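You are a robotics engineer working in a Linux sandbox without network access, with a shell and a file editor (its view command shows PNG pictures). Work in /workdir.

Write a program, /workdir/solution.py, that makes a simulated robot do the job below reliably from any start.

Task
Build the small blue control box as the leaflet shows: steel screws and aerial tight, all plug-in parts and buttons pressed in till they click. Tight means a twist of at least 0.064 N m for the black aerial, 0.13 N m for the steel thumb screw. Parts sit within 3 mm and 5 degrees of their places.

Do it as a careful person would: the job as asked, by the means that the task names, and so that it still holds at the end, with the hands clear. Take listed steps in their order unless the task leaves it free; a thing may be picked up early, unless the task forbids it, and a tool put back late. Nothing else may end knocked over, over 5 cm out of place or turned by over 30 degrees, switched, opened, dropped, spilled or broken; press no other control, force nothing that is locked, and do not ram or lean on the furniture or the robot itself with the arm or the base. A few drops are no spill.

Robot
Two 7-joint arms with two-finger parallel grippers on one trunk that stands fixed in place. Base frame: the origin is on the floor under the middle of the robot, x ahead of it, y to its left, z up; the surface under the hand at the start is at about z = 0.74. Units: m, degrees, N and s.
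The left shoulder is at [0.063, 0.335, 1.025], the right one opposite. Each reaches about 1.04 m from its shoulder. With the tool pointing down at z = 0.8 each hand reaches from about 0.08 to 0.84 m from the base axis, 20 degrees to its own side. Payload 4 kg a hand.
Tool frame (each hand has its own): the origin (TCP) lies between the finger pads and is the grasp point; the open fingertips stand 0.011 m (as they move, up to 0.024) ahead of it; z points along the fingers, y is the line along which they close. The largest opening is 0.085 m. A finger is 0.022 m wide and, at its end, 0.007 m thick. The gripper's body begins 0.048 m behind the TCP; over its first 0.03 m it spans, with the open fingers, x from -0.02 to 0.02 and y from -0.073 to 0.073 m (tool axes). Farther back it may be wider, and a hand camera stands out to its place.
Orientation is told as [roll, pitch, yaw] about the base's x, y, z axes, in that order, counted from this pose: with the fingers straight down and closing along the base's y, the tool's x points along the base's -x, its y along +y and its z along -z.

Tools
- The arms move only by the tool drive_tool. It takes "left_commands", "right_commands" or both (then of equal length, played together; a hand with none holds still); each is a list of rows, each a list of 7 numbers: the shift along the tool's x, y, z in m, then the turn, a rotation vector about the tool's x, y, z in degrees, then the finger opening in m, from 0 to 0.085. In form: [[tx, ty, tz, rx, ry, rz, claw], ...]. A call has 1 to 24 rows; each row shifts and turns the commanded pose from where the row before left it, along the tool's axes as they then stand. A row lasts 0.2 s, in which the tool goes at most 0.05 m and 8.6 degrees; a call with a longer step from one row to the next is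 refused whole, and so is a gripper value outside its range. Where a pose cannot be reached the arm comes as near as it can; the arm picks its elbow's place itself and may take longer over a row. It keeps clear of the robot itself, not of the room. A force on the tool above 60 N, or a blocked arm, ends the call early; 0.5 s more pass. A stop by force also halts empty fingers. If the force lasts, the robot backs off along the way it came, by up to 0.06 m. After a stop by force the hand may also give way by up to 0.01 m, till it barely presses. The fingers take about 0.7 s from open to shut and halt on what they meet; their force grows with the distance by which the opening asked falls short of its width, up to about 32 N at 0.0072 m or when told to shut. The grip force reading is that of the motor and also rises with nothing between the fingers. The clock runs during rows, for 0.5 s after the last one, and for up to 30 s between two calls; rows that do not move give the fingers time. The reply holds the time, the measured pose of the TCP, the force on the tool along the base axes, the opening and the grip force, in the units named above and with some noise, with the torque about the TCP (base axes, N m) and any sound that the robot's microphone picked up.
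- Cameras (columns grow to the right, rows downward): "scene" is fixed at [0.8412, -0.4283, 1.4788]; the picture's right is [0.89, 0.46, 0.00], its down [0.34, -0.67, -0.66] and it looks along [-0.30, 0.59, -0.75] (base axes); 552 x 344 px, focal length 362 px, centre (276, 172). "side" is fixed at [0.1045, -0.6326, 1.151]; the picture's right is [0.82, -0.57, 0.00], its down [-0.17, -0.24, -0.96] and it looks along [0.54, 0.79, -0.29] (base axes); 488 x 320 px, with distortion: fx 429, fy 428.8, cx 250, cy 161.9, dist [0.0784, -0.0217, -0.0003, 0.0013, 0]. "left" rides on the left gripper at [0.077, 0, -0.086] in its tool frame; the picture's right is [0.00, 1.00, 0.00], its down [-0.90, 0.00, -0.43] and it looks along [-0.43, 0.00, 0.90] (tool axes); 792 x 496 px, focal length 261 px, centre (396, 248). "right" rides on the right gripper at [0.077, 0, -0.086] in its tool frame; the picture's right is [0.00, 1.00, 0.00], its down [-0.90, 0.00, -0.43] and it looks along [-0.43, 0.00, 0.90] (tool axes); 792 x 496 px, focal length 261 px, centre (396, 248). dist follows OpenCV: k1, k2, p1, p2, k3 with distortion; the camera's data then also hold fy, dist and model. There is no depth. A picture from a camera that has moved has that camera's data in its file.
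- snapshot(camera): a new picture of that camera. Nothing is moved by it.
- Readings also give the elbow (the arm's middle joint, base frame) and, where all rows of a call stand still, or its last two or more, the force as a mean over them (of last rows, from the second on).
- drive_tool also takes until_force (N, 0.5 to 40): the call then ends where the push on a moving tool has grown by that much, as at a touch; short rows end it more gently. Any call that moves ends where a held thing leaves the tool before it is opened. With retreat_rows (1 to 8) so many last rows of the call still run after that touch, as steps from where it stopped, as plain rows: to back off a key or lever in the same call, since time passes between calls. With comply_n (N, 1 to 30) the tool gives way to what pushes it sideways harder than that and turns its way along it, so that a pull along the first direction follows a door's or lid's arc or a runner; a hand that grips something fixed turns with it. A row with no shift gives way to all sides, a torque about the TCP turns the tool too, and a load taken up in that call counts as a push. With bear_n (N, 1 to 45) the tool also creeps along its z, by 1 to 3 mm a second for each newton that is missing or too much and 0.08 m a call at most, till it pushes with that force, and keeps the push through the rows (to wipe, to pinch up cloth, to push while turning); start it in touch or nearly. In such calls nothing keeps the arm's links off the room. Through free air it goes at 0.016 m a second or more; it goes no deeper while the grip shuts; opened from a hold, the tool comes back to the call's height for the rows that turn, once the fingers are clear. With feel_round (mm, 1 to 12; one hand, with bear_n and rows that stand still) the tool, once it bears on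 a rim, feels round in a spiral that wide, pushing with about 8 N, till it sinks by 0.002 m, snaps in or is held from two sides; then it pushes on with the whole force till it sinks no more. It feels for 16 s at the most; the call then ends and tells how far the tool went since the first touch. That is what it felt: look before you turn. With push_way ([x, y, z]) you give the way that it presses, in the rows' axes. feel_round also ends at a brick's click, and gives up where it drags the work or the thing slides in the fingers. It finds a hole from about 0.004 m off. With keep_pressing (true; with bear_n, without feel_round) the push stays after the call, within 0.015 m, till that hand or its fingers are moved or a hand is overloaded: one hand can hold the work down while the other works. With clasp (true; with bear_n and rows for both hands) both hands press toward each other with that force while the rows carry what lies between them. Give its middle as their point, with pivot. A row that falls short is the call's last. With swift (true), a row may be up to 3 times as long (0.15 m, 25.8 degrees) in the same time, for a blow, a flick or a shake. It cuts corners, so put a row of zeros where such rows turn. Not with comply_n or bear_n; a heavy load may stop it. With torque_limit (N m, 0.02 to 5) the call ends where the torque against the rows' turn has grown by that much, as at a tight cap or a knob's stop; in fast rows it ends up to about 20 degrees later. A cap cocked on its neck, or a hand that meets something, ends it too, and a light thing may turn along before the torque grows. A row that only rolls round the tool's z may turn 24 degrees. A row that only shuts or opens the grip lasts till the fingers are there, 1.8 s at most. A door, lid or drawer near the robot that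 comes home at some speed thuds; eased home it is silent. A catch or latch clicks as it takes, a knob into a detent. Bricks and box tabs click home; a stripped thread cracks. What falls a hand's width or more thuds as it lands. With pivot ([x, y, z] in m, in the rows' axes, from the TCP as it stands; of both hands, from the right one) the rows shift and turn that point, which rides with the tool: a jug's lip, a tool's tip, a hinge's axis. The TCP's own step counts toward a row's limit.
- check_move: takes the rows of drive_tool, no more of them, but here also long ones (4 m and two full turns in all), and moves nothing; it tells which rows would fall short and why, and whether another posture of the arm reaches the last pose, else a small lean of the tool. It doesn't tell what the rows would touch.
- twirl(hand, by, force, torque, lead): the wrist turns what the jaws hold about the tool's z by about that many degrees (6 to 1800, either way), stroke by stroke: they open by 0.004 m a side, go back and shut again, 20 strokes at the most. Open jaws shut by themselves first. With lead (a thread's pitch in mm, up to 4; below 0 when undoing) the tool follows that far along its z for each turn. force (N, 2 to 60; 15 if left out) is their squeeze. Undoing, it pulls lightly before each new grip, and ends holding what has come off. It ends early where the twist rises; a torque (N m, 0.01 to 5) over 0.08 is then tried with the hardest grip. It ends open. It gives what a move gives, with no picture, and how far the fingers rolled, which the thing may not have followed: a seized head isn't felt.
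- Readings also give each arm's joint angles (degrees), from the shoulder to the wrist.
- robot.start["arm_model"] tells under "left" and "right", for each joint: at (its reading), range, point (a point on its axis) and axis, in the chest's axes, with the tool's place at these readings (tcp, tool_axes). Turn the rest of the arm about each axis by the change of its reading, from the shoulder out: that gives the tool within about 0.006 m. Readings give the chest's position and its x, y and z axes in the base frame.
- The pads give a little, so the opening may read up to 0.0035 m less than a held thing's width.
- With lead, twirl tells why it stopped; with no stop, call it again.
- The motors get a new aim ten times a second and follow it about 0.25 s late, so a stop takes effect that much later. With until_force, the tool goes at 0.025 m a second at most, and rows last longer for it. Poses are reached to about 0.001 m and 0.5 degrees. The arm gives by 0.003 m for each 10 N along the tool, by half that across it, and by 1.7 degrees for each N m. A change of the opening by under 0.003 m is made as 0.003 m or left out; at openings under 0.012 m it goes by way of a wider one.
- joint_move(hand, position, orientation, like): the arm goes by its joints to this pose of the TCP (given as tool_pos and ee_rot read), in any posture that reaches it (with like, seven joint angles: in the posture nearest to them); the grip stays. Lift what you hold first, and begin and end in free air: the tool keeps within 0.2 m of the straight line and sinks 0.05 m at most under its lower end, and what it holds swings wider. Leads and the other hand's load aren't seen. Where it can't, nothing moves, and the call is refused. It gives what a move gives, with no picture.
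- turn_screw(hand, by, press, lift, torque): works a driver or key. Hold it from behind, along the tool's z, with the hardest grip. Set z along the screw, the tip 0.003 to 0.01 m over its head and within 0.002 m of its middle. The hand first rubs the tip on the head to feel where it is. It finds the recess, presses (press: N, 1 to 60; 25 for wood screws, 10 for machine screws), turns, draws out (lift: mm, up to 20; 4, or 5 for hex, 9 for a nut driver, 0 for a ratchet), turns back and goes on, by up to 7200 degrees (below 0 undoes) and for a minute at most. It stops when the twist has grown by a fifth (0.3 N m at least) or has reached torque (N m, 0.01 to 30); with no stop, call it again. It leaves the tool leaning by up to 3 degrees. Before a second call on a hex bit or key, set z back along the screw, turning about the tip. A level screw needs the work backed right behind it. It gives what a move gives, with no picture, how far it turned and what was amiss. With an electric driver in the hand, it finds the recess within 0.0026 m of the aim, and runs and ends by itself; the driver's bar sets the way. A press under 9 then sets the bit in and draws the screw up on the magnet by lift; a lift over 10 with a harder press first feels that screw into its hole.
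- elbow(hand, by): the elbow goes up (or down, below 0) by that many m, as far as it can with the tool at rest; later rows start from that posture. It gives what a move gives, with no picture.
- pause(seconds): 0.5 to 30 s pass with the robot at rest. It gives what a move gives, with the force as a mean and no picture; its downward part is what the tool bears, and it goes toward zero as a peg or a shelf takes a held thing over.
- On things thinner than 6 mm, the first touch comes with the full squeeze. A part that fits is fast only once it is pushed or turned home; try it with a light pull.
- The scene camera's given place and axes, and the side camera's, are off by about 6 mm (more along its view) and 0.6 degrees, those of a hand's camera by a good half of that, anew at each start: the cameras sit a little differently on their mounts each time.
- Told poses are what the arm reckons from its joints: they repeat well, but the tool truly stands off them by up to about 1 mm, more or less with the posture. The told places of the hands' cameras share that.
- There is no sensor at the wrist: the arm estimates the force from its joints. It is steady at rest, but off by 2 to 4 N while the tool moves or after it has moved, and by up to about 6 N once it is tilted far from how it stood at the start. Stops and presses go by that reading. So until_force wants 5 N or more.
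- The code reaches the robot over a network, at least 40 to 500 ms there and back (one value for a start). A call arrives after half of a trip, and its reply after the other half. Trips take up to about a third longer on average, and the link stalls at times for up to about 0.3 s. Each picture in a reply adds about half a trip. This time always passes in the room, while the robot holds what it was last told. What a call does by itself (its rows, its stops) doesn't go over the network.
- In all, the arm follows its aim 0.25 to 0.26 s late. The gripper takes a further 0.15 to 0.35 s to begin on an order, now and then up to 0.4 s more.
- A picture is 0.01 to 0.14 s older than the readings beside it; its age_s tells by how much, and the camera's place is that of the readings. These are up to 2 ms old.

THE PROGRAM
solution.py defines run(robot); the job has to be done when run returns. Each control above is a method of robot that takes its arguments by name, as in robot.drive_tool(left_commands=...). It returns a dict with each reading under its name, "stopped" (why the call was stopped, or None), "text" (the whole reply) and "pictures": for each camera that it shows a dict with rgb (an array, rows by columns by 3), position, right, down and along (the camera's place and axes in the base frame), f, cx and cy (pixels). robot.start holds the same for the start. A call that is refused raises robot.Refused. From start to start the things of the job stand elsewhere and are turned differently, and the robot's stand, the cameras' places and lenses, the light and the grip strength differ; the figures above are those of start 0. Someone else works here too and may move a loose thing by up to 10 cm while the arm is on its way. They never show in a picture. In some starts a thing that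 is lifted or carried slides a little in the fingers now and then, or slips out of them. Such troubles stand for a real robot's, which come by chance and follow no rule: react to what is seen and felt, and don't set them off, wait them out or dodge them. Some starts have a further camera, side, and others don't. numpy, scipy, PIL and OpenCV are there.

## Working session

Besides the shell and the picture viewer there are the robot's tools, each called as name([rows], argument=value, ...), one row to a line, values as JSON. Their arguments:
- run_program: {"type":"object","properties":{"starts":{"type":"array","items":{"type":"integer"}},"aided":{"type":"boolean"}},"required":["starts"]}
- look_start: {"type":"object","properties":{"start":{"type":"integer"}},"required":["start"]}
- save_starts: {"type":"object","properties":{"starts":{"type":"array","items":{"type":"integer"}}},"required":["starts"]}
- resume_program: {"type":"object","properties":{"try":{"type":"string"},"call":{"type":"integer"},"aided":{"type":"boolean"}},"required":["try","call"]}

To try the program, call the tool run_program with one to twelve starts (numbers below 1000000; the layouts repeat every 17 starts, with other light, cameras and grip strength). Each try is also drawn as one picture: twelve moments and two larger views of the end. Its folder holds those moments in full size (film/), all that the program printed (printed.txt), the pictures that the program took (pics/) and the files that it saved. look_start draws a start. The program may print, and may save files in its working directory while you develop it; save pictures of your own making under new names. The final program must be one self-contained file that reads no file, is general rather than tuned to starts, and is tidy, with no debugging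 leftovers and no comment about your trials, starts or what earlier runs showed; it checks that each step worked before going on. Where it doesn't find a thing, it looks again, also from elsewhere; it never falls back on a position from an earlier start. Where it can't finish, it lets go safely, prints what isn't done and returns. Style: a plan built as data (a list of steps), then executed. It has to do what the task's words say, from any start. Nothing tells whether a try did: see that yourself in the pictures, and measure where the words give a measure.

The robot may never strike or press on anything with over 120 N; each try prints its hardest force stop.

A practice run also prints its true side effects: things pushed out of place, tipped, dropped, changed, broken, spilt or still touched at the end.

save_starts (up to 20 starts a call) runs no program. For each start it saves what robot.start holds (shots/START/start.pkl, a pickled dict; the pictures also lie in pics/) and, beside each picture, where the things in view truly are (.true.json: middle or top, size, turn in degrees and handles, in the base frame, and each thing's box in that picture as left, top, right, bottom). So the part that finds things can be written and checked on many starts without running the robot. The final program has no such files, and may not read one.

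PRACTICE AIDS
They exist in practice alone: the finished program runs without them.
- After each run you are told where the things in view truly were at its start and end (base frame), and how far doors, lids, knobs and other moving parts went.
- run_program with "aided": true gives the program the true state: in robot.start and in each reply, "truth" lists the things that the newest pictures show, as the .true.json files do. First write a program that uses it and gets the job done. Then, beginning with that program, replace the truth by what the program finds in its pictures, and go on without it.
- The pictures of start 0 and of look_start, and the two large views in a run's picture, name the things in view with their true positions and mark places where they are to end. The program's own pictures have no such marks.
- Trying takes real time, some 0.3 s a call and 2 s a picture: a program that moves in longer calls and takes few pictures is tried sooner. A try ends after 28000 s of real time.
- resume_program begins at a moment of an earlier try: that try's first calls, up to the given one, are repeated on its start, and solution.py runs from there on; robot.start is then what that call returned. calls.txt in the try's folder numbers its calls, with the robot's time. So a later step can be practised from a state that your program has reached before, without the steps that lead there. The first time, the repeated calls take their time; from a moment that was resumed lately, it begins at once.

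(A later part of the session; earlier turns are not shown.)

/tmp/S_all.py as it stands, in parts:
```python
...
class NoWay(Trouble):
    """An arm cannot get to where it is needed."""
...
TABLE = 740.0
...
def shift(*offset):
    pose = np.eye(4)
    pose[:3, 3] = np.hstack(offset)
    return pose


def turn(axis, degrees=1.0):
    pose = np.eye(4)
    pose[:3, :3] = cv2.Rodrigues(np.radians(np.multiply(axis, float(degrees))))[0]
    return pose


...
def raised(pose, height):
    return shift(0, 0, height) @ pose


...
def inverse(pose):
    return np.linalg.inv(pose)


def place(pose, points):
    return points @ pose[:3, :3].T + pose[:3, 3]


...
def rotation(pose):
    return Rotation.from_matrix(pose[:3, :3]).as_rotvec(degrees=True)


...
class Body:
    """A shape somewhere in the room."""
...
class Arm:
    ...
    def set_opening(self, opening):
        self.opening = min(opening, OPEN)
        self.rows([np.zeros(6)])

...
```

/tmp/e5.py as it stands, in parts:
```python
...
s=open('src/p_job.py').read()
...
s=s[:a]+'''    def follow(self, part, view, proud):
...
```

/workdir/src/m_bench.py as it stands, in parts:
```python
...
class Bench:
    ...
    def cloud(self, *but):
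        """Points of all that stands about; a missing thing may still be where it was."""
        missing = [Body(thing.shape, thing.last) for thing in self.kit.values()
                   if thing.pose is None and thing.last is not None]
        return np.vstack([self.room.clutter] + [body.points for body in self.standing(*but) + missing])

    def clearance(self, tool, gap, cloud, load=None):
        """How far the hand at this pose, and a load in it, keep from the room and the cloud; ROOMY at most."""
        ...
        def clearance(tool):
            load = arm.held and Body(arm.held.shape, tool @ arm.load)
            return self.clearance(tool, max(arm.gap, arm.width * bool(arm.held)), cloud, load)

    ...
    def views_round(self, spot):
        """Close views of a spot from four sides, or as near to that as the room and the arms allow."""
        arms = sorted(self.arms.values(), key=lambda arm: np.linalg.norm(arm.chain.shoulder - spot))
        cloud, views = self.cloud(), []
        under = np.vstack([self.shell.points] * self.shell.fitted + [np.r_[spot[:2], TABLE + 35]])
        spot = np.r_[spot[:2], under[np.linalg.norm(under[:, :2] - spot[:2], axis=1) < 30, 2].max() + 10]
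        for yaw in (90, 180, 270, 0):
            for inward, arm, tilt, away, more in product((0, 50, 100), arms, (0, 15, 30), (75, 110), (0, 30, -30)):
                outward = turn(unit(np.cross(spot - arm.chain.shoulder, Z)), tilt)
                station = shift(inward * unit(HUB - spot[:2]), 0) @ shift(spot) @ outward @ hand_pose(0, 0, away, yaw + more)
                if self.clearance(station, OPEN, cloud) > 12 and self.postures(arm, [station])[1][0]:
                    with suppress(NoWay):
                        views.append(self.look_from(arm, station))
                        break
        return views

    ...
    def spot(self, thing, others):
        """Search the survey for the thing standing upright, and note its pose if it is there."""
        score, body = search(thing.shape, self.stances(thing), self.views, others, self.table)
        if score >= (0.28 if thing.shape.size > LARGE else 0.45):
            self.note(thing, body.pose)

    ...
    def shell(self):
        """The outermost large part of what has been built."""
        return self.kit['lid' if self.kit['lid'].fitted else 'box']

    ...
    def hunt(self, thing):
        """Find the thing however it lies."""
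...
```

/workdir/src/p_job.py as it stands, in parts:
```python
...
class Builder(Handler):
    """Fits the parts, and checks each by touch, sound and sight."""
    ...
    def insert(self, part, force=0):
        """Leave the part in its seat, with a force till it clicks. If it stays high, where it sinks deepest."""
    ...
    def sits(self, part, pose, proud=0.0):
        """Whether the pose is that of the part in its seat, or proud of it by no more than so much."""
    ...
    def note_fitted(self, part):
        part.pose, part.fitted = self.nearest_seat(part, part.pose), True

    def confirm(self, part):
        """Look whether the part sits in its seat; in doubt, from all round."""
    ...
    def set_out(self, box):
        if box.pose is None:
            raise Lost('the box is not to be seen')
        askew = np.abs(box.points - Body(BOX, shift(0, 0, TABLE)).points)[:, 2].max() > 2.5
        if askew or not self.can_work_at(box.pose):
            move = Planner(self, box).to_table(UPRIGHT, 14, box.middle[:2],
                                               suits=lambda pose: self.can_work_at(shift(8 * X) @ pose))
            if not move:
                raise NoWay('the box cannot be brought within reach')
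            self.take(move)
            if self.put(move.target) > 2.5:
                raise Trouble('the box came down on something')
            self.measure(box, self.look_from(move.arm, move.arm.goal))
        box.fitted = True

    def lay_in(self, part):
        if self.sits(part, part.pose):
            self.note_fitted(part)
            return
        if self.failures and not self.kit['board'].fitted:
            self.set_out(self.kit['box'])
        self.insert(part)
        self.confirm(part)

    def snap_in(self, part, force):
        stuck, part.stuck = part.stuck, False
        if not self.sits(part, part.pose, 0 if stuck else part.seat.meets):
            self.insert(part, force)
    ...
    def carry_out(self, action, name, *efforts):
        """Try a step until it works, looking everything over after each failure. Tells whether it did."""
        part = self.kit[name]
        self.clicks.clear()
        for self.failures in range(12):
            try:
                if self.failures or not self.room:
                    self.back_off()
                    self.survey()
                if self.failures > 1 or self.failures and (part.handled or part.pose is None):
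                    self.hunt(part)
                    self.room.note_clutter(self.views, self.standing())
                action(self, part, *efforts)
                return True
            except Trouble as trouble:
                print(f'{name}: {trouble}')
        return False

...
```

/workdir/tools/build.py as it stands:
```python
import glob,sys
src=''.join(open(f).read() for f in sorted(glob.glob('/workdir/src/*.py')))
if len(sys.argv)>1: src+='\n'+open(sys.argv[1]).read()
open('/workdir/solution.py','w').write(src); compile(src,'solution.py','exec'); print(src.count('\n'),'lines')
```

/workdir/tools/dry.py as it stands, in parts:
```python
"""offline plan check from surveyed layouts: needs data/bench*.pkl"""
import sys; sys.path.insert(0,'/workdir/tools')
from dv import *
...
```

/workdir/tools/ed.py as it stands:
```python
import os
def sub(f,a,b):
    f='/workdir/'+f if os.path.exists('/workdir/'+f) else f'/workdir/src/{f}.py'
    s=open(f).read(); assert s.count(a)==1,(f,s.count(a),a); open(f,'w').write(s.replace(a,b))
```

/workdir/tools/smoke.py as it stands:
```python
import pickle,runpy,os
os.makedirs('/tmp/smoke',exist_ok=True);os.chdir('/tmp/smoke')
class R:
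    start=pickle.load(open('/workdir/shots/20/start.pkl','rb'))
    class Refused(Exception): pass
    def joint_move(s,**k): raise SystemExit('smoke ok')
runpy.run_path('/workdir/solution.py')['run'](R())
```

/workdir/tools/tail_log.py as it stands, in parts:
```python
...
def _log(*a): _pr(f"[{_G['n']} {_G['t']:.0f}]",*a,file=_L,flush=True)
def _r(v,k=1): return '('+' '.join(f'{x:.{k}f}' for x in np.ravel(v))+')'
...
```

View /workdir/view/a123.png

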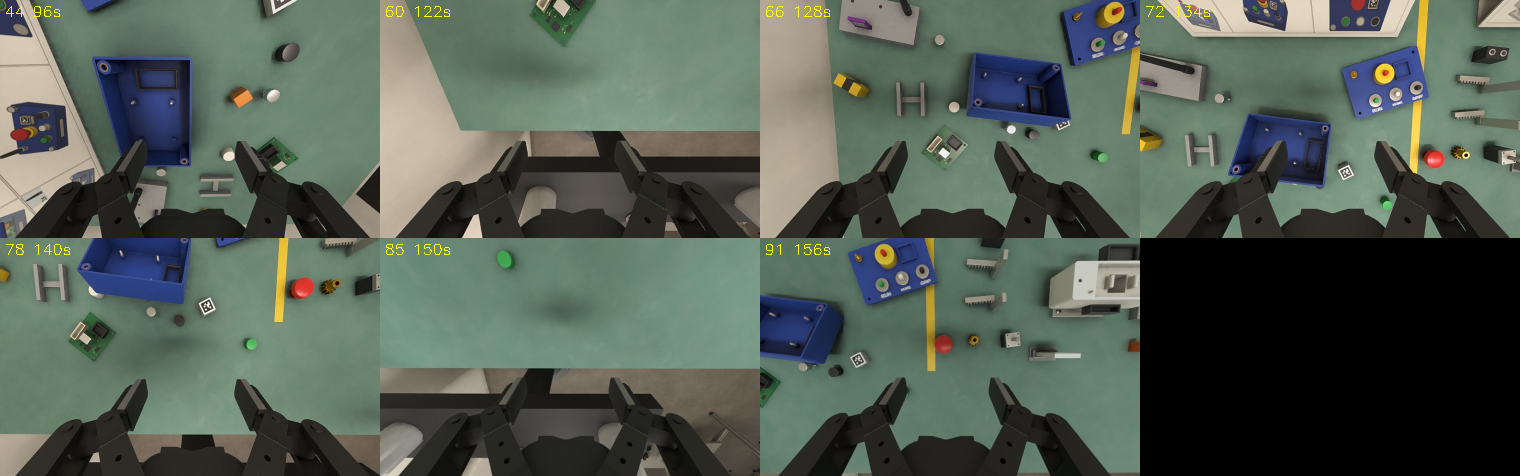

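```bash
cd /workdir; python3 - <<'E'
import sys; sys.path.insert(0,'/workdir/tools')
from ed import sub
sub('m_bench','''        under = np.vstack([self.shell.points] * self.shell.fitted + [np.r_[spot[:2], TABLE + 35]])
''','''        under = np.vstack([np.r_[spot[:2], TABLE + 35], *(self.shell.points if self.shell.fitted else ())])
''')
sub('p_job','''                raise NoWay('the box cannot be brought within reach')
''','''                raise NoWay('the box cannot be brought within reach')
            box.fitted = False
''')
sub('p_job','''        if self.sits(part, part.pose):
            self.note_fitted(part)
            return
        if self.failures and not self.kit['board'].fitted:
            self.set_out(self.kit['box'])
        self.insert(part)
        self.confirm(part)
''','''        if self.failures and not self.kit['board'].fitted:
            self.set_out(self.kit['box'])
        if self.sits(part, part.pose):
            self.note_fitted(part)
        else:
            self.insert(part)
            self.confirm(part)
''')
sub('p_job','''                if self.failures > 1 or self.failures and (part.handled or part.pose is None):
                    self.hunt(part)
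''','''                sought = part if self.shell.fitted else self.shell
                if self.failures > 1 or self.failures and (sought.handled or sought.pose is None):
                    self.hunt(sought)
''')
E
cat tools/tail_log.py > /tmp/tail_drop.py; cat > tools/inject.py <<'E'
import os
_S=int(os.getcwd().split('start')[-1]) if 'start' in os.getcwd() else 0
_names=[s[1] for s in PLAN]
if _S in _CFG:
    _skip,_drops=_CFG[_S]
    PLAN=[s for s in PLAN if s[1] not in _skip]
    _tv=Builder.travel
    def _trav(s,arm,goal):
        f=arm.held and _drops.pop(arm.held.name,None)
        if f is not None and arm.held:
            a=arm.goal;mid=shift(f*(goal-a)[:3,3])@a@turn(rotation(inverse(a)@goal),f)
            for h in (0,30,60,90):
                if h==90 or s.clearance(raised(mid,h),arm.width,s.cloud(),Body(arm.held.shape,raised(mid,h)@arm.load))>4: break
            try: _tv(s,arm,raised(mid,h))
            except NoWay: _log('inject: no way')
            _log('INJECT drop',arm.held.name,f,_r(place(arm.goal@arm.load,arm.held.shape.middle),0))
            arm.robot.drive_tool(**{arm.side+'_commands':[[0,0,0,0,0,0,(arm.width+8)/1e3]]*3})
            arm.set_opening(0)
        return _tv(s,arm,goal)
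    Builder.travel=_trav
E
cat > /tmp/cfg.py <<'E'
_late=['first screw','second screw','tile','green button','white button','black button','mushroom','aerial']
_CFG={121:(_late[2:],{}),
123:(_late,{'box':.3,'lid':.6}),
134:(_late,{'box':.5,'board':.7}),
139:(_late,{'box':.6,'lid':.8}),
140:(_late,{'box':.55,'board':.85,'battery':.9}),
143:(_late,{'box':.4,'relay':.9,'lid':.5}),
149:(_late,{'box':.7,'card':.9,'battery':1.0}),
136:(_late[:2],{'relay':1.0,'tile':.9,'white button':1.0,'aerial':.5}),
137:(_late[:2],{'card':1.0,'green button':.8,'mushroom':1.0}),
142:(_late[:2],{'board':1.0,'lid':1.0,'tile':1.0,'aerial':1.0}),
148:(_late[:2],{'battery':.75,'black button':.9,'mushroom':.7}),
145:(_late[1:],{'relay':.75,'first screw':1.0})}
E
cat /tmp/cfg.py tools/inject.py >> /tmp/tail_drop.py; python3 tools/build.py /tmp/tail_drop.py; python3 tools/smoke.py 2>&1 | tail -1
```

```text
2027 lines
AttributeError: 'R' object has no attribute 'drive_tool'
```

run_program(starts=[121,136,137,142,148,145,123,134,139,140,143,149], aided=true)

```text
start 121: the program ran to its end; ended at 2520 s after 1010 calls; force stops 0; side effects: none; picture: runs/046_start121/film.png
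truly, at the start (base frame, m): blue control box middle [0.674, 0.165, 0.762], turned -94.0 degrees; circuit board middle [0.513, 0.162, 0.75], turned -65.0 degrees; blue box lid middle [0.711, -0.026, 0.756], turned -80.0 degrees; orange relay middle [0.523, 0.263, 0.753], turned -112.0 degrees; radio card middle [0.733, 0.379, 0.759], turned -101.0 degrees; battery pack middle [0.794, 0.165, 0.754], turned -26.0 degrees; steel thumb screw middle [0.582, 0.471, 0.752], turned -127.0 degrees; steel thumb screw middle [0.554, 0.388, 0.752], turned -83.0 degrees; marker tile middle [0.609, -0.123, 0.747], turned -133.0 degrees; green run button middle [0.555, -0.013, 0.747], turned 30.0 degrees; white home button middle [0.786, 0.221, 0.747], turned 98.0 degrees; black grip button middle [0.767, -0.165, 0.747], turned -34.0 degrees; red stop mushroom middle [0.475, -0.127, 0.754], turned -11.0 degrees; black aerial middle [0.759, 0.29, 0.791], turned -101.0 degrees; board rest middle [0.58, 0.325, 0.746], turned -90.0 degrees; small parts holder middle [0.748, 0.348, 0.751], turned -101.0 degrees
truly, at the end (base frame, m): blue control box middle [0.674, 0.166, 0.762], turned -94.0 degrees; circuit board middle [0.669, 0.151, 0.762], turned -94.0 degrees; blue box lid middle [0.674, 0.166, 0.794], turned -94.0 degrees; orange relay middle [0.659, 0.126, 0.77], turned -95.0 degrees; radio card middle [0.694, 0.153, 0.769], turned -94.0 degrees; battery pack middle [0.684, 0.218, 0.76], turned -94.0 degrees; steel thumb screw middle [0.712, 0.094, 0.79], turned -147.0 degrees; steel thumb screw middle [0.554, 0.388, 0.752], turned -83.0 degrees; marker tile middle [0.608, -0.122, 0.747], turned -133.0 degrees; green run button middle [0.555, -0.013, 0.747], turned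 30.0 degrees; white home button middle [0.786, 0.221, 0.747], turned 98.0 degrees; black grip button middle [0.767, -0.165, 0.747], turned -34.0 degrees; red stop mushroom middle [0.475, -0.127, 0.754], turned -11.0 degrees; black aerial middle [0.759, 0.29, 0.791], turned -101.0 degrees; marker plate middle [0.545, -0.402, 0.774], turned -90.0 degrees; marker plate holder middle [0.545, -0.402, 0.747], turned -90.0 degrees
first screw: the first screw does not sit in its place
first screw: the fingers did not close on the first screw
first screw: the fingers did not close on the first screw
first screw: the fingers did not close on the first screw
first screw: the fingers did not close on the first screw
first screw: the fingers did not close on the first screw
first screw: the fingers did not close on the first screw
first screw: the fingers did not close on the first screw
first screw: the fingers did not close on the first screw
first screw: the fingers did not close on the first screw
first screw: the fingers did not close on the first screw
first screw: the fingers did not close on the first screw
Not done: first screw, second screw

start 136: the program ran to its end; ended at 1473 s after 651 calls; force stops 0; side effects: none; picture: runs/046_start136/film.png
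truly, at the start (base frame, m): blue control box middle [0.6, 0.059, 0.762], turned -88.0 degrees; circuit board middle [0.435, 0.255, 0.75], turned 138.0 degrees; blue box lid middle [0.622, -0.136, 0.756], turned -91.0 degrees; orange relay middle [0.408, 0.013, 0.753], turned -117.0 degrees; radio card middle [0.694, 0.285, 0.759], turned -95.0 degrees; battery pack middle [0.455, 0.112, 0.754], turned -77.0 degrees; steel thumb screw middle [0.522, 0.33, 0.752], turned -149.0 degrees; steel thumb screw middle [0.633, 0.369, 0.752], turned 15.0 degrees; marker tile middle [0.737, 0.082, 0.747], turned -90.0 degrees; green run button middle [0.515, -0.066, 0.747], turned -106.0 degrees; white home button middle [0.695, -0.023, 0.747], turned -151.0 degrees; black grip button middle [0.459, 0.172, 0.747], turned -23.0 degrees; red stop mushroom middle [0.495, 0.015, 0.754], turned -73.0 degrees; black aerial middle [0.729, 0.199, 0.791], turned -95.0 degrees; brass pinion middle [0.525, -0.345, 0.75], turned -90.0 degrees; toothed jaw middle [0.601, -0.357, 0.773], turned -85.0 degrees
truly, at the end (base frame, m): blue control box middle [0.598, 0.058, 0.762], turned -91.0 degrees; circuit board middle [0.594, 0.042, 0.762], turned -91.0 degrees; blue box lid middle [0.598, 0.059, 0.794], turned -90.0 degrees; orange relay middle [0.586, 0.017, 0.77], turned -92.0 degrees; radio card middle [0.619, 0.046, 0.769], turned -90.0 degrees; battery pack middle [0.604, 0.11, 0.76], turned -90.0 degrees; steel thumb screw middle [0.522, 0.33, 0.752], turned -149.0 degrees; steel thumb screw middle [0.633, 0.369, 0.752], turned 15.0 degrees; marker tile middle [0.613, 0.022, 0.796], turned -90.0 degrees; green run button middle [0.57, 0.091, 0.8], turned -91.0 degrees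; white home button middle [0.57, 0.047, 0.8], turned -142.0 degrees; black grip button middle [0.569, 0.003, 0.8], turned -39.0 degrees; red stop mushroom middle [0.616, 0.063, 0.816], turned -74.0 degrees; black aerial middle [0.634, 0.118, 0.829], turned -72.0 degrees; marker plate middle [0.495, -0.502, 0.774], turned -90.0 degrees; gripper motor middle [0.525, -0.42, 0.764], turned -82.0 degrees
relay: the relay slipped out of the fingers
tile: the tile slipped out of the fingers
white button: the white button slipped out of the fingers
aerial: the aerial slipped out of the fingers

start 137: the program ran to its end; ended at 1255 s after 570 calls; force stops 0; side effects: none; picture: runs/046_start137/film.png
truly, at the start (base frame, m): blue control box middle [0.605, 0.06, 0.762], turned -90.0 degrees; circuit board middle [0.529, 0.217, 0.762], turned 23.0 degrees; blue box lid middle [0.426, 0.027, 0.756], turned -8.0 degrees; orange relay middle [0.421, 0.245, 0.753], turned -136.0 degrees; radio card middle [0.659, 0.277, 0.759], turned -93.0 degrees; battery pack middle [0.793, 0.343, 0.754], turned -57.0 degrees; steel thumb screw middle [0.733, -0.005, 0.752], turned 22.0 degrees; steel thumb screw middle [0.756, 0.187, 0.752], turned 105.0 degrees; marker tile middle [0.714, 0.061, 0.747], turned -78.0 degrees; green run button middle [0.728, 0.12, 0.747], turned 91.0 degrees; white home button middle [0.687, -0.076, 0.747], turned -66.0 degrees; black grip button middle [0.505, -0.151, 0.747], turned 5.0 degrees; red stop mushroom middle [0.416, -0.114, 0.754], turned -26.0 degrees; black aerial middle [0.696, 0.192, 0.791], turned -93.0 degrees; board rest middle [0.5, 0.232, 0.746], turned -113.0 degrees; brass pinion middle [0.525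, -0.345, 0.75], turned -90.0 degrees
truly, at the end (base frame, m): blue control box middle [0.606, 0.061, 0.762], turned -90.0 degrees; circuit board middle [0.602, 0.044, 0.762], turned -90.0 degrees; blue box lid middle [0.606, 0.06, 0.794], turned -90.0 degrees; orange relay middle [0.594, 0.019, 0.77], turned -90.0 degrees; radio card middle [0.627, 0.049, 0.769], turned -89.0 degrees; battery pack middle [0.612, 0.113, 0.76], turned -90.0 degrees; steel thumb screw middle [0.733, -0.005, 0.752], turned 22.0 degrees; steel thumb screw middle [0.756, 0.187, 0.752], turned 105.0 degrees; marker tile middle [0.622, 0.024, 0.796], turned -90.0 degrees; green run button middle [0.578, 0.092, 0.8], turned 86.0 degrees; white home button middle [0.578, 0.048, 0.8], turned -51.0 degrees; black grip button middle [0.579, 0.004, 0.8], turned 20.0 degrees; red stop mushroom middle [0.624, 0.065, 0.817], turned 6.0 degrees; black aerial middle [0.642, 0.121, 0.829], turned -90.0 degrees; marker plate middle [0.495, -0.502, 0.774], turned -90.0 degrees; gripper motor middle [0.525, -0.42, 0.764], turned -82.0 degrees
card: the card slipped out of the fingers
green button: the green button slipped out of the fingers
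mushroom: the mushroom slipped out of the fingers

start 142: the program ran to its end; ended at 2108 s after 1009 calls; force stops 0; side effects: none; picture: runs/046_start142/film.png
truly, at the start (base frame, m): blue control box middle [0.402, 0.055, 0.762], turned -92.0 degrees; circuit board middle [0.465, 0.357, 0.75], turned -91.0 degrees; blue box lid middle [0.598, -0.229, 0.756], turned 1.0 degrees; orange relay middle [0.546, -0.044, 0.753], turned -79.0 degrees; radio card middle [0.673, 0.293, 0.759], turned -93.0 degrees; battery pack middle [0.591, 0.065, 0.754], turned -23.0 degrees; steel thumb screw middle [0.512, 0.155, 0.752], turned -95.0 degrees; steel thumb screw middle [0.462, 0.257, 0.752], turned 145.0 degrees; marker tile middle [0.601, 0.24, 0.747], turned 176.0 degrees; green run button middle [0.38, -0.197, 0.747], turned -139.0 degrees; white home button middle [0.441, -0.105, 0.747], turned 42.0 degrees; black grip button middle [0.575, -0.139, 0.747], turned 157.0 degrees; red stop mushroom middle [0.708, -0.039, 0.754], turned 158.0 degrees; black aerial middle [0.71, 0.208, 0.791], turned -93.0 degrees; board rest middle [0.53, 0.225, 0.746], turned -90.0 degrees; brass pinion middle [0.525, -0.345, 0.75], turned -90.0 degrees
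truly, at the end (base frame, m): blue control box middle [0.392, 0.023, 0.795], turned -104.0 degrees; circuit board middle [0.395, 0.0, 0.777], turned -109.0 degrees; blue box lid middle [0.436, 0.011, 0.793], turned -103.0 degrees; orange relay middle [0.396, -0.027, 0.78], turned -109.0 degrees; radio card middle [0.395, 0.007, 0.752], turned -109.0 degrees; battery pack middle [0.403, 0.074, 0.789], turned -104.0 degrees; steel thumb screw middle [0.512, 0.155, 0.752], turned -95.0 degrees; steel thumb screw middle [0.462, 0.257, 0.752], turned 145.0 degrees; marker tile middle [0.426, -0.025, 0.777], turned -103.0 degrees; green run button middle [0.454, 0.04, 0.819], turned -100.0 degrees; white home button middle [0.444, -0.003, 0.819], turned 84.0 degrees; black grip button middle [0.434, -0.046, 0.819], turned -49.0 degrees; red stop mushroom middle [0.455, 0.011, 0.771], turned 19.0 degrees; black aerial middle [0.479, 0.063, 0.751], turned -99.0 degrees; marker plate middle [0.495, -0.502, 0.774], turned -90.0 degrees; gripper motor middle [0.525, -0.42, 0.764], turned -82.0 degrees
board: the board slipped out of the fingers
lid: the lid slipped out of the fingers
tile: the tile slipped out of the fingers
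aerial: the aerial slid far in the fingers
aerial: the aerial slipped out of the fingers
aerial: no hand can bring the aerial to its seat
aerial: no hand can bring the aerial to its seat
aerial: no hand can bring the aerial to its seat
aerial: no hand can bring the aerial to its seat
aerial: no hand can bring the aerial to its seat
aerial: no hand can bring the aerial to its seat
aerial: no hand can bring the aerial to its seat
aerial: no hand can bring the aerial to its seat
aerial: no hand can bring the aerial to its seat
aerial: no hand can bring the aerial to its seat
Not done: aerial

start 148: the program ran to its end; ended at 1336 s after 658 calls; force stops 0; side effects: none; picture: runs/046_start148/film.png
truly, at the start (base frame, m): blue control box middle [0.636, 0.088, 0.762], turned 168.0 degrees; circuit board middle [0.546, 0.349, 0.761], turned 82.0 degrees; blue box lid middle [0.711, -0.064, 0.756], turned 173.0 degrees; orange relay middle [0.433, 0.379, 0.753], turned -124.0 degrees; radio card middle [0.756, 0.293, 0.759], turned -97.0 degrees; battery pack middle [0.692, 0.351, 0.754], turned 11.0 degrees; steel thumb screw middle [0.745, 0.481, 0.752], turned 65.0 degrees; steel thumb screw middle [0.633, 0.428, 0.752], turned 149.0 degrees; marker tile middle [0.529, -0.066, 0.747], turned 151.0 degrees; green run button middle [0.5, 0.01, 0.747], turned 114.0 degrees; white home button middle [0.719, -0.166, 0.747], turned 99.0 degrees; black grip button middle [0.571, -0.114, 0.747], turned 74.0 degrees; red stop mushroom middle [0.585, 0.203, 0.754], turned -172.0 degrees; black aerial middle [0.788, 0.205, 0.791], turned -97.0 degrees; board rest middle [0.585, 0.332, 0.746], turned -91.0 degrees; small parts holder middle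 [0.773, 0.263, 0.751], turned -97.0 degrees
truly, at the end (base frame, m): blue control box middle [0.637, 0.087, 0.762], turned 168.0 degrees; circuit board middle [0.622, 0.094, 0.762], turned 168.0 degrees; blue box lid middle [0.637, 0.087, 0.794], turned 168.0 degrees; orange relay middle [0.6, 0.107, 0.77], turned 168.0 degrees; radio card middle [0.621, 0.068, 0.769], turned 168.0 degrees; battery pack middle [0.686, 0.07, 0.76], turned -12.0 degrees; steel thumb screw middle [0.745, 0.481, 0.752], turned 65.0 degrees; steel thumb screw middle [0.633, 0.428, 0.752], turned 149.0 degrees; marker tile middle [0.597, 0.079, 0.796], turned 168.0 degrees; green run button middle [0.674, 0.107, 0.8], turned 117.0 degrees; white home button middle [0.631, 0.116, 0.8], turned 132.0 degrees; black grip button middle [0.588, 0.126, 0.8], turned -128.0 degrees; red stop mushroom middle [0.637, 0.068, 0.816], turned -176.0 degrees; black aerial middle [0.688, 0.039, 0.829], turned -107.0 degrees; marker plate middle [0.545, -0.402, 0.774], turned -90.0 degrees; marker plate holder middle [0.545, -0.402, 0.747], turned -90.0 degrees
battery: the battery slipped out of the fingers
black button: the black button slipped out of the fingers
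mushroom: the mushroom slipped out of the fingers

start 145: the program ran to its end; ended at 1041 s after 410 calls; force stops 0; side effects: none; picture: runs/046_start145/film.png
truly, at the start (base frame, m): blue control box middle [0.567, 0.075, 0.762], turned -174.0 degrees; circuit board middle [0.729, 0.008, 0.75], turned 14.0 degrees; blue box lid middle [0.675, -0.161, 0.756], turned -101.0 degrees; orange relay middle [0.464, 0.181, 0.753], turned -16.0 degrees; radio card middle [0.692, 0.243, 0.759], turned -87.0 degrees; battery pack middle [0.607, 0.341, 0.754], turned 3.0 degrees; steel thumb screw middle [0.683, 0.096, 0.752], turned 27.0 degrees; steel thumb screw middle [0.642, 0.191, 0.752], turned -90.0 degrees; marker tile middle [0.417, 0.053, 0.747], turned 134.0 degrees; green run button middle [0.731, 0.108, 0.747], turned -128.0 degrees; white home button middle [0.488, -0.096, 0.747], turned -161.0 degrees; black grip button middle [0.506, -0.169, 0.747], turned 37.0 degrees; red stop mushroom middle [0.562, -0.149, 0.754], turned -5.0 degrees; black aerial middle [0.739, 0.163, 0.791], turned -87.0 degrees; board rest middle [0.53, 0.225, 0.746], turned -90.0 degrees; small parts holder middle [0.714, 0.216, 0.751], turned -87.0 degrees
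truly, at the end (base frame, m): blue control box middle [0.561, 0.075, 0.762], turned 174.0 degrees; circuit board middle [0.545, 0.081, 0.762], turned 174.0 degrees; blue box lid middle [0.561, 0.075, 0.794], turned 174.0 degrees; orange relay middle [0.521, 0.091, 0.77], turned 174.0 degrees; radio card middle [0.546, 0.055, 0.769], turned 174.0 degrees; battery pack middle [0.612, 0.064, 0.76], turned -7.0 degrees; steel thumb screw middle [0.683, 0.096, 0.752], turned 27.0 degrees; steel thumb screw middle [0.487, 0.039, 0.79], turned -104.0 degrees; marker tile middle [0.417, 0.053, 0.747], turned 134.0 degrees; green run button middle [0.731, 0.108, 0.747], turned -128.0 degrees; white home button middle [0.488, -0.096, 0.747], turned -161.0 degrees; black grip button middle [0.506, -0.169, 0.747], turned 37.0 degrees; red stop mushroom middle [0.562, -0.149, 0.754], turned -5.0 degrees; black aerial middle [0.739, 0.163, 0.791], turned -87.0 degrees; marker plate middle [0.495, -0.502, 0.774], turned -90.0 degrees; gripper motor middle [0.525, -0.42, 0.764], turned -82.0 degrees
relay: the relay slipped out of the fingers
first screw: the first screw slipped out of the fingers

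start 123: the program ran to its end; ended at 866 s after 428 calls; force stops 0; side effects: none; picture: runs/046_start123/film.png
truly, at the start (base frame, m): blue control box middle [0.738, 0.147, 0.762], turned 89.0 degrees; circuit board middle [0.521, 0.254, 0.75], turned -39.0 degrees; blue box lid middle [0.775, -0.075, 0.756], turned -73.0 degrees; orange relay middle [0.611, 0.121, 0.753], turned 127.0 degrees; radio card middle [0.773, 0.414, 0.759], turned -101.0 degrees; battery pack middle [0.657, 0.442, 0.754], turned -31.0 degrees; steel thumb screw middle [0.569, 0.117, 0.752], turned 55.0 degrees; steel thumb screw middle [0.742, 0.262, 0.752], turned 126.0 degrees; marker tile middle [0.583, 0.007, 0.747], turned -153.0 degrees; green run button middle [0.506, -0.087, 0.747], turned -177.0 degrees; white home button middle [0.614, 0.233, 0.747], turned -23.0 degrees; black grip button middle [0.556, 0.064, 0.747], turned -158.0 degrees; red stop mushroom middle [0.616, -0.179, 0.754], turned -118.0 degrees; black aerial middle [0.798, 0.324, 0.791], turned -101.0 degrees; brass pinion middle [0.625, -0.245, 0.75], turned -90.0 degrees; gripper motor middle [0.625, -0.32, 0.764], turned -82.0 degrees
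truly, at the end (base frame, m): blue control box middle [0.477, 0.121, 0.762], turned 60.0 degrees; circuit board middle [0.488, 0.133, 0.762], turned 60.0 degrees; blue box lid middle [0.476, 0.122, 0.794], turned 60.0 degrees; orange relay middle [0.508, 0.151, 0.77], turned 59.0 degrees; radio card middle [0.465, 0.143, 0.769], turned -121.0 degrees; battery pack middle [0.445, 0.08, 0.76], turned -120.0 degrees; steel thumb screw middle [0.569, 0.117, 0.752], turned 55.0 degrees; steel thumb screw middle [0.742, 0.262, 0.752], turned 126.0 degrees; marker tile middle [0.583, 0.007, 0.747], turned -153.0 degrees; green run button middle [0.506, -0.087, 0.747], turned -177.0 degrees; white home button middle [0.614, 0.233, 0.747], turned -23.0 degrees; black grip button middle [0.554, 0.072, 0.747], turned 171.0 degrees; red stop mushroom middle [0.616, -0.179, 0.754], turned -118.0 degrees; black aerial middle [0.798, 0.324, 0.791], turned -101.0 degrees; gripper motor middle [0.625, -0.32, 0.764], turned -82.0 degrees; brass pinion middle [0.625, -0.245, 0.75], turned -90.0 degrees
box: the box slipped out of the fingers
board: the board slipped out of the fingers
battery: the fingers did not close on the battery
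lid: the lid slipped out of the fingers

start 134: the program ran to its end; ended at 844 s after 366 calls; force stops 0; side effects: none; picture: runs/046_start134/film.png
truly, at the start (base frame, m): blue control box middle [0.711, 0.1, 0.762], turned -4.0 degrees; circuit board middle [0.457, 0.223, 0.75], turned 12.0 degrees; blue box lid middle [0.745, -0.087, 0.756], turned -107.0 degrees; orange relay middle [0.465, 0.066, 0.753], turned 153.0 degrees; radio card middle [0.74, 0.309, 0.759], turned -93.0 degrees; battery pack middle [0.667, 0.341, 0.754], turned 86.0 degrees; steel thumb screw middle [0.766, 0.424, 0.752], turned -125.0 degrees; steel thumb screw middle [0.632, 0.383, 0.752], turned 46.0 degrees; marker tile middle [0.681, 0.207, 0.747], turned -44.0 degrees; green run button middle [0.473, 0.133, 0.747], turned -126.0 degrees; white home button middle [0.448, -0.145, 0.747], turned 90.0 degrees; black grip button middle [0.567, -0.127, 0.747], turned 13.0 degrees; red stop mushroom middle [0.561, -0.074, 0.754], turned 90.0 degrees; black aerial middle [0.777, 0.223, 0.791], turned -93.0 degrees; board rest middle [0.58, 0.275, 0.746], turned -90.0 degrees; small parts holder middle [0.758, 0.28, 0.751], turned -93.0 degrees
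truly, at the end (base frame, m): blue control box middle [0.668, 0.085, 0.762], turned 60.0 degrees; circuit board middle [0.68, 0.097, 0.762], turned 60.0 degrees; blue box lid middle [0.668, 0.084, 0.794], turned 60.0 degrees; orange relay middle [0.699, 0.114, 0.77], turned -120.0 degrees; radio card middle [0.656, 0.106, 0.769], turned -120.0 degrees; battery pack middle [0.636, 0.043, 0.76], turned 60.0 degrees; steel thumb screw middle [0.766, 0.424, 0.752], turned -125.0 degrees; steel thumb screw middle [0.632, 0.383, 0.752], turned 46.0 degrees; marker tile middle [0.681, 0.207, 0.747], turned -44.0 degrees; green run button middle [0.473, 0.133, 0.747], turned -126.0 degrees; white home button middle [0.448, -0.145, 0.747], turned 90.0 degrees; black grip button middle [0.567, -0.127, 0.747], turned 13.0 degrees; red stop mushroom middle [0.561, -0.074, 0.754], turned 90.0 degrees; black aerial middle [0.777, 0.223, 0.791], turned -93.0 degrees; marker plate middle [0.545, -0.452, 0.774], turned -90.0 degrees; gripper motor middle [0.575, -0.37, 0.764], turned -82.0 degrees
box: the box slipped out of the fingers
board: the board slipped out of the fingers

start 139: the program ran to its end; ended at 730 s after 338 calls; force stops 0; side effects: none; picture: runs/046_start139/film.png
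truly, at the start (base frame, m): blue control box middle [0.684, 0.02, 0.762], turned 176.0 degrees; circuit board middle [0.406, 0.214, 0.75], turned -94.0 degrees; blue box lid middle [0.495, -0.195, 0.756], turned -6.0 degrees; orange relay middle [0.537, 0.037, 0.753], turned -31.0 degrees; radio card middle [0.645, 0.283, 0.759], turned -116.0 degrees; battery pack middle [0.468, 0.318, 0.754], turned -136.0 degrees; steel thumb screw middle [0.739, 0.368, 0.752], turned 24.0 degrees; steel thumb screw middle [0.477, 0.108, 0.752], turned 180.0 degrees; marker tile middle [0.483, -0.037, 0.747], turned -103.0 degrees; green run button middle [0.496, -0.094, 0.747], turned -97.0 degrees; white home button middle [0.413, 0.031, 0.747], turned 11.0 degrees; black grip button middle [0.674, 0.119, 0.747], turned 94.0 degrees; red stop mushroom middle [0.661, -0.112, 0.754], turned -84.0 degrees; black aerial middle [0.647, 0.19, 0.791], turned -116.0 degrees; board rest middle [0.53, 0.225, 0.746], turned -90.0 degrees; brass pinion middle [0.525, -0.345, 0.75], turned -90.0 degrees
truly, at the end (base frame, m): blue control box middle [0.657, 0.011, 0.762], turned -90.0 degrees; circuit board middle [0.653, -0.005, 0.762], turned -90.0 degrees; blue box lid middle [0.657, 0.011, 0.794], turned -90.0 degrees; orange relay middle [0.645, -0.03, 0.77], turned -90.0 degrees; radio card middle [0.678, -0.001, 0.769], turned -90.0 degrees; battery pack middle [0.663, 0.063, 0.76], turned -90.0 degrees; steel thumb screw middle [0.739, 0.368, 0.752], turned 24.0 degrees; steel thumb screw middle [0.477, 0.108, 0.752], turned 180.0 degrees; marker tile middle [0.483, -0.037, 0.747], turned -103.0 degrees; green run button middle [0.496, -0.094, 0.747], turned -97.0 degrees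; white home button middle [0.413, 0.031, 0.747], turned 11.0 degrees; black grip button middle [0.674, 0.119, 0.747], turned 94.0 degrees; red stop mushroom middle [0.661, -0.112, 0.754], turned -84.0 degrees; black aerial middle [0.647, 0.19, 0.791], turned -116.0 degrees; marker plate middle [0.495, -0.502, 0.774], turned -90.0 degrees; gripper motor middle [0.525, -0.42, 0.764], turned -82.0 degrees
box: the box slipped out of the fingers
lid: the lid slipped out of the fingers

start 140: the program ran to its end; ended at 918 s after 422 calls; force stops 0; side effects: none; picture: runs/046_start140/film.png
truly, at the start (base frame, m): blue control box middle [0.738, 0.147, 0.762], turned 89.0 degrees; circuit board middle [0.521, 0.254, 0.75], turned -39.0 degrees; blue box lid middle [0.775, -0.075, 0.756], turned -73.0 degrees; orange relay middle [0.611, 0.121, 0.753], turned 127.0 degrees; radio card middle [0.773, 0.414, 0.759], turned -101.0 degrees; battery pack middle [0.657, 0.442, 0.754], turned -31.0 degrees; steel thumb screw middle [0.569, 0.117, 0.752], turned 55.0 degrees; steel thumb screw middle [0.742, 0.262, 0.752], turned 126.0 degrees; marker tile middle [0.583, 0.007, 0.747], turned -153.0 degrees; green run button middle [0.506, -0.087, 0.747], turned -177.0 degrees; white home button middle [0.614, 0.233, 0.747], turned -23.0 degrees; black grip button middle [0.556, 0.064, 0.747], turned -158.0 degrees; red stop mushroom middle [0.616, -0.179, 0.754], turned -118.0 degrees; black aerial middle [0.798, 0.324, 0.791], turned -101.0 degrees; board rest middle [0.63, 0.325, 0.746], turned -90.0 degrees; brass pinion middle [0.625, -0.245, 0.75], turned -90.0 degrees
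truly, at the end (base frame, m): blue control box middle [0.476, 0.108, 0.762], turned 75.0 degrees; circuit board middle [0.485, 0.122, 0.762], turned 75.0 degrees; blue box lid middle [0.476, 0.108, 0.794], turned 75.0 degrees; orange relay middle [0.499, 0.144, 0.77], turned 74.0 degrees; radio card middle [0.46, 0.125, 0.769], turned -106.0 degrees; battery pack middle [0.457, 0.059, 0.76], turned -105.0 degrees; steel thumb screw middle [0.569, 0.117, 0.752], turned 55.0 degrees; steel thumb screw middle [0.742, 0.262, 0.752], turned 126.0 degrees; marker tile middle [0.583, 0.007, 0.747], turned -153.0 degrees; green run button middle [0.506, -0.087, 0.747], turned -177.0 degrees; white home button middle [0.614, 0.233, 0.747], turned -23.0 degrees; black grip button middle [0.556, 0.064, 0.747], turned -158.0 degrees; red stop mushroom middle [0.616, -0.179, 0.754], turned -118.0 degrees; black aerial middle [0.798, 0.324, 0.791], turned -101.0 degrees; marker plate middle [0.595, -0.402, 0.774], turned -90.0 degrees; marker plate holder middle [0.595, -0.402, 0.747], turned -90.0 degrees
box: the box slipped out of the fingers
board: the board slipped out of the fingers
battery: the battery slipped out of the fingers

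start 143: the program ran to its end; ended at 857 s after 400 calls; force stops 0; side effects: none; picture: runs/046_start143/film.png
truly, at the start (base frame, m): blue control box middle [0.697, 0.054, 0.762], turned 120.0 degrees; circuit board middle [0.422, 0.011, 0.75], turned -171.0 degrees; blue box lid middle [0.639, -0.181, 0.756], turned -68.0 degrees; orange relay middle [0.617, 0.225, 0.753], turned -15.0 degrees; radio card middle [0.719, 0.28, 0.759], turned -100.0 degrees; battery pack middle [0.424, 0.209, 0.754], turned -105.0 degrees; steel thumb screw middle [0.581, -0.04, 0.752], turned -7.0 degrees; steel thumb screw middle [0.434, 0.146, 0.752], turned 171.0 degrees; marker tile middle [0.548, 0.13, 0.747], turned 149.0 degrees; green run button middle [0.498, 0.047, 0.747], turned 104.0 degrees; white home button middle [0.553, 0.035, 0.747], turned -15.0 degrees; black grip button middle [0.446, -0.067, 0.747], turned -166.0 degrees; red stop mushroom middle [0.494, -0.145, 0.754], turned -139.0 degrees; black aerial middle [0.747, 0.191, 0.791], turned -100.0 degrees; board rest middle [0.53, 0.225, 0.746], turned -90.0 degrees; brass pinion middle [0.525, -0.345, 0.75], turned -90.0 degrees
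truly, at the end (base frame, m): blue control box middle [0.657, 0.06, 0.762], turned 75.0 degrees; circuit board middle [0.665, 0.075, 0.762], turned 75.0 degrees; blue box lid middle [0.658, 0.061, 0.794], turned 75.0 degrees; orange relay middle [0.68, 0.097, 0.77], turned 75.0 degrees; radio card middle [0.64, 0.078, 0.769], turned -105.0 degrees; battery pack middle [0.638, 0.012, 0.76], turned -105.0 degrees; steel thumb screw middle [0.581, -0.04, 0.752], turned -7.0 degrees; steel thumb screw middle [0.434, 0.146, 0.752], turned 171.0 degrees; marker tile middle [0.548, 0.13, 0.747], turned 149.0 degrees; green run button middle [0.498, 0.047, 0.747], turned 104.0 degrees; white home button middle [0.553, 0.035, 0.747], turned -15.0 degrees; black grip button middle [0.446, -0.067, 0.747], turned -166.0 degrees; red stop mushroom middle [0.494, -0.145, 0.754], turned -139.0 degrees; black aerial middle [0.747, 0.191, 0.791], turned -100.0 degrees; gripper motor middle [0.525, -0.42, 0.764], turned -82.0 degrees; brass pinion middle [0.525, -0.345, 0.75], turned -90.0 degrees
box: the box slipped out of the fingers
relay: the relay slipped out of the fingers
lid: the lid slipped out of the fingers

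start 149: the program ran to its end; ended at 992 s after 471 calls; force stops 0; side effects: none; picture: runs/046_start149/film.png
truly, at the start (base frame, m): blue control box middle [0.635, 0.056, 0.762], turned 172.0 degrees; circuit board middle [0.591, 0.283, 0.758], turned -166.0 degrees; blue box lid middle [0.643, -0.121, 0.756], turned -45.0 degrees; orange relay middle [0.405, 0.178, 0.753], turned -94.0 degrees; radio card middle [0.68, 0.283, 0.759], turned -90.0 degrees; battery pack middle [0.504, 0.088, 0.754], turned 142.0 degrees; steel thumb screw middle [0.757, 0.321, 0.752], turned 162.0 degrees; steel thumb screw middle [0.786, 0.263, 0.752], turned 136.0 degrees; marker tile middle [0.51, -0.114, 0.747], turned 131.0 degrees; green run button middle [0.561, -0.268, 0.747], turned 147.0 degrees; white home button middle [0.465, -0.04, 0.747], turned 127.0 degrees; black grip button middle [0.514, -0.223, 0.747], turned -80.0 degrees; red stop mushroom middle [0.404, 0.079, 0.754], turned -118.0 degrees; black aerial middle [0.722, 0.2, 0.791], turned -90.0 degrees; board rest middle [0.533, 0.286, 0.746], turned -104.0 degrees; brass pinion middle [0.525, -0.345, 0.75], turned -90.0 degrees
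truly, at the end (base frame, m): blue control box middle [0.392, -0.18, 0.762], turned -30.0 degrees; circuit board middle [0.404, -0.191, 0.762], turned -30.0 degrees; blue box lid middle [0.392, -0.179, 0.794], turned -30.0 degrees; orange relay middle [0.422, -0.21, 0.77], turned 150.0 degrees; radio card middle [0.413, -0.167, 0.769], turned 150.0 degrees; battery pack middle [0.35, -0.149, 0.76], turned 150.0 degrees; steel thumb screw middle [0.757, 0.321, 0.752], turned 162.0 degrees; steel thumb screw middle [0.786, 0.263, 0.752], turned 136.0 degrees; marker tile middle [0.51, -0.114, 0.747], turned 131.0 degrees; green run button middle [0.561, -0.268, 0.747], turned 147.0 degrees; white home button middle [0.465, -0.04, 0.747], turned 127.0 degrees; black grip button middle [0.514, -0.223, 0.747], turned -80.0 degrees; red stop mushroom middle [0.404, 0.079, 0.754], turned -118.0 degrees; black aerial middle [0.722, 0.2, 0.791], turned -90.0 degrees; marker plate middle [0.495, -0.502, 0.774], turned -90.0 degrees; gripper motor middle [0.525, -0.42, 0.764], turned -82.0 degrees
box: the box slipped out of the fingers
box: the box came down on something
card: the card slipped out of the fingers
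battery: the battery slipped out of the fingers
```

```bash
cd /workdir; sed -n '/STEP aerial/,$p' runs/046_start142/log.txt | cut -c1-170 | head -24; echo; sed -n '/STEP first screw/,$p' runs/046_start121/log.txt | grep -v twirl | cut -c1-150 | sed -n '22,50p'
```

```text
[446 897] STEP aerial
[446 897]  take aerial left w 15 lean 0 at (710 208 792) cost 3.8
[450 907]   measure aerial 0.75 err(-0.4 0.2 0.0 0.0) tilt 0
[457 918]   gap 15.0 force 40
[458 921] INJECT drop aerial 1.0 (440 114 888)
[461 926] TROUBLE in insert the aerial slid far in the fingers score 0.75
[461 926] PRINT aerial: the aerial slid far in the fingers
[462 927]   set aside
[462 927]   put at (500 60 740) tilt 0
[465 930]   load (0.1 -0.0 -2.6) (0.0 -0.0 0.0) gap 9.9 0.22 err(22.6 -3.0 28.0 0.0) tilt 58
[466 933]     drive_tool {'until_force': 8} z 783.3 gap 0.0 F (0.4 0.5 1.6) | stopped in row 10: the held thing left the tool
[467 935] TROUBLE in put the aerial slipped out of the fingers score 0.22
[467 935] PRINT aerial: the aerial slipped out of the fingers
[509 984] stock: missing ['aerial']
[509 984]  hunt aerial
[522 1032]   near (500 60 778) 0.47 ('(479 64 749)', 'tilt 98', 'err(0.3 0.5 6.0 0.0) tilt 101')
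[522 1032] TROUBLE in insert no hand can bring the aerial to its seat score 0.68
[522 1032] PRINT aerial: no hand can bring the aerial to its seat
[562 1104] stock: missing ['aerial']
[562 1104]  hunt aerial
[575 1150]   near (479 64 749) 0.42 ('(479 64 749)', 'tilt 97', 'err(0.2 0.7 6.0 0.0) tilt 101')
[575 1150] TROUBLE in insert no hand can bring the aerial to its seat score 0.63
[575 1150] PRINT aerial: no hand can bring the aerial to its seat
[615 1220] stock: missing ['aerial']

[229 532]   load follow 0.64 (712.9 95.5) (-2.0 0.3) err(-0.1 0.5 -2.0 0.0) tilt 0
[233 547]   load follow 0.63 (712.3 95.2) (-0.4 0.2) err(0.3 0.2 -2.0 0.0) tilt 0
[237 571]   load follow 0.66 (712.6 94.5) (0.1 -0.3) err(0.6 0.5 -2.0 0.0) tilt 0
[241 586]   load follow 0.60 (712.3 94.6) (-0.3 -0.3) err(0.3 0.6 -2.0 0.0) tilt 0
[245 609]   load follow 0.60 (712.1 94.4) (-0.5 -0.2) err(0.1 0.4 -1.0 0.0) tilt 0
[249 632]   load follow 0.60 (712.3 93.9) (0.5 -0.3) err(0.3 -0.1 -1.0 0.0) tilt 0
[253 647]   load follow 0.57 (711.9 94.0) (-0.2 0.2) err(-0.1 -0.0 -1.0 0.0) tilt 0
[257 663]   load follow 0.56 (712.2 93.6) (1.0 -0.1) err(0.2 -0.4 0.0 0.0) tilt 0
[261 686]   load follow 0.58 (712.6 93.3) (0.8 -0.5) err(0.6 -0.7 0.0 0.0) tilt 0
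[265 710]   load follow 0.63 (712.4 94.6) (-0.5 -0.3) err(0.4 0.6 0.0 0.0) tilt 0
[269 729]   load follow 0.55 (711.1 94.3) (-0.9 -0.2) err(-0.9 0.3 0.0 0.0) tilt 0
[273 746]   load follow 0.53 (711.2 94.4) (-0.3 -0.3) err(-0.8 0.4 0.0 0.0) tilt 0
[273 746]   let go, height 1.6
[278 752]   measure lid 0.74 err(-0.5 0.1 0.0 -0.3) tilt 0
[278 752]  hunt first screw
[290 792]   near (712 94 790) 0.25 ('(712 94 791)', 'tilt 0', 'err(0.1 0.2 0.4 0.0) tilt 0')
[303 864]   near (687 -41 755) 0.19 ('(712 95 790)', 'tilt 0', 'err(-0.1 0.7 -0.0 0.0) tilt 0')
[316 915]   near (513 166 764) 0.06 ('(712 95 791)', 'tilt 0', 'err(-0.3 0.8 0.6 0.0) tilt 0')
[329 963]   near (693 -84 755) 0.32 ('(619 -115 767)', 'tilt 122', 'err(-93.5 -209.0 -24.8 0.0) tilt 0')
[329 963] TROUBLE in confirm the first screw does not sit in its place score 0.45
[329 963] PRINT first screw: the first screw does not sit in its place
[369 1032] stock: missing ['first screw']
[369 1032]  hunt first screw
[381 1072]   near (619 -115 767) 0.31 ('(606 -117 761)', 'tilt 132', 'err(-106.3 -211.4 -31.8 0.0) tilt 0')
[381 1072]  take first screw right w 18 lean 130 at (606 -117 761) cost 17.3
[384 1108]   measure first screw 0.50 err(-103.2 -214.6 -31.8 0.0) tilt 0
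[389 1118] TROUBLE in take the fingers did not close on the first screw score 0.50
[389 1118] PRINT first screw: the fingers did not close on the first screw
[430 1181] stock: missing ['first screw']
```

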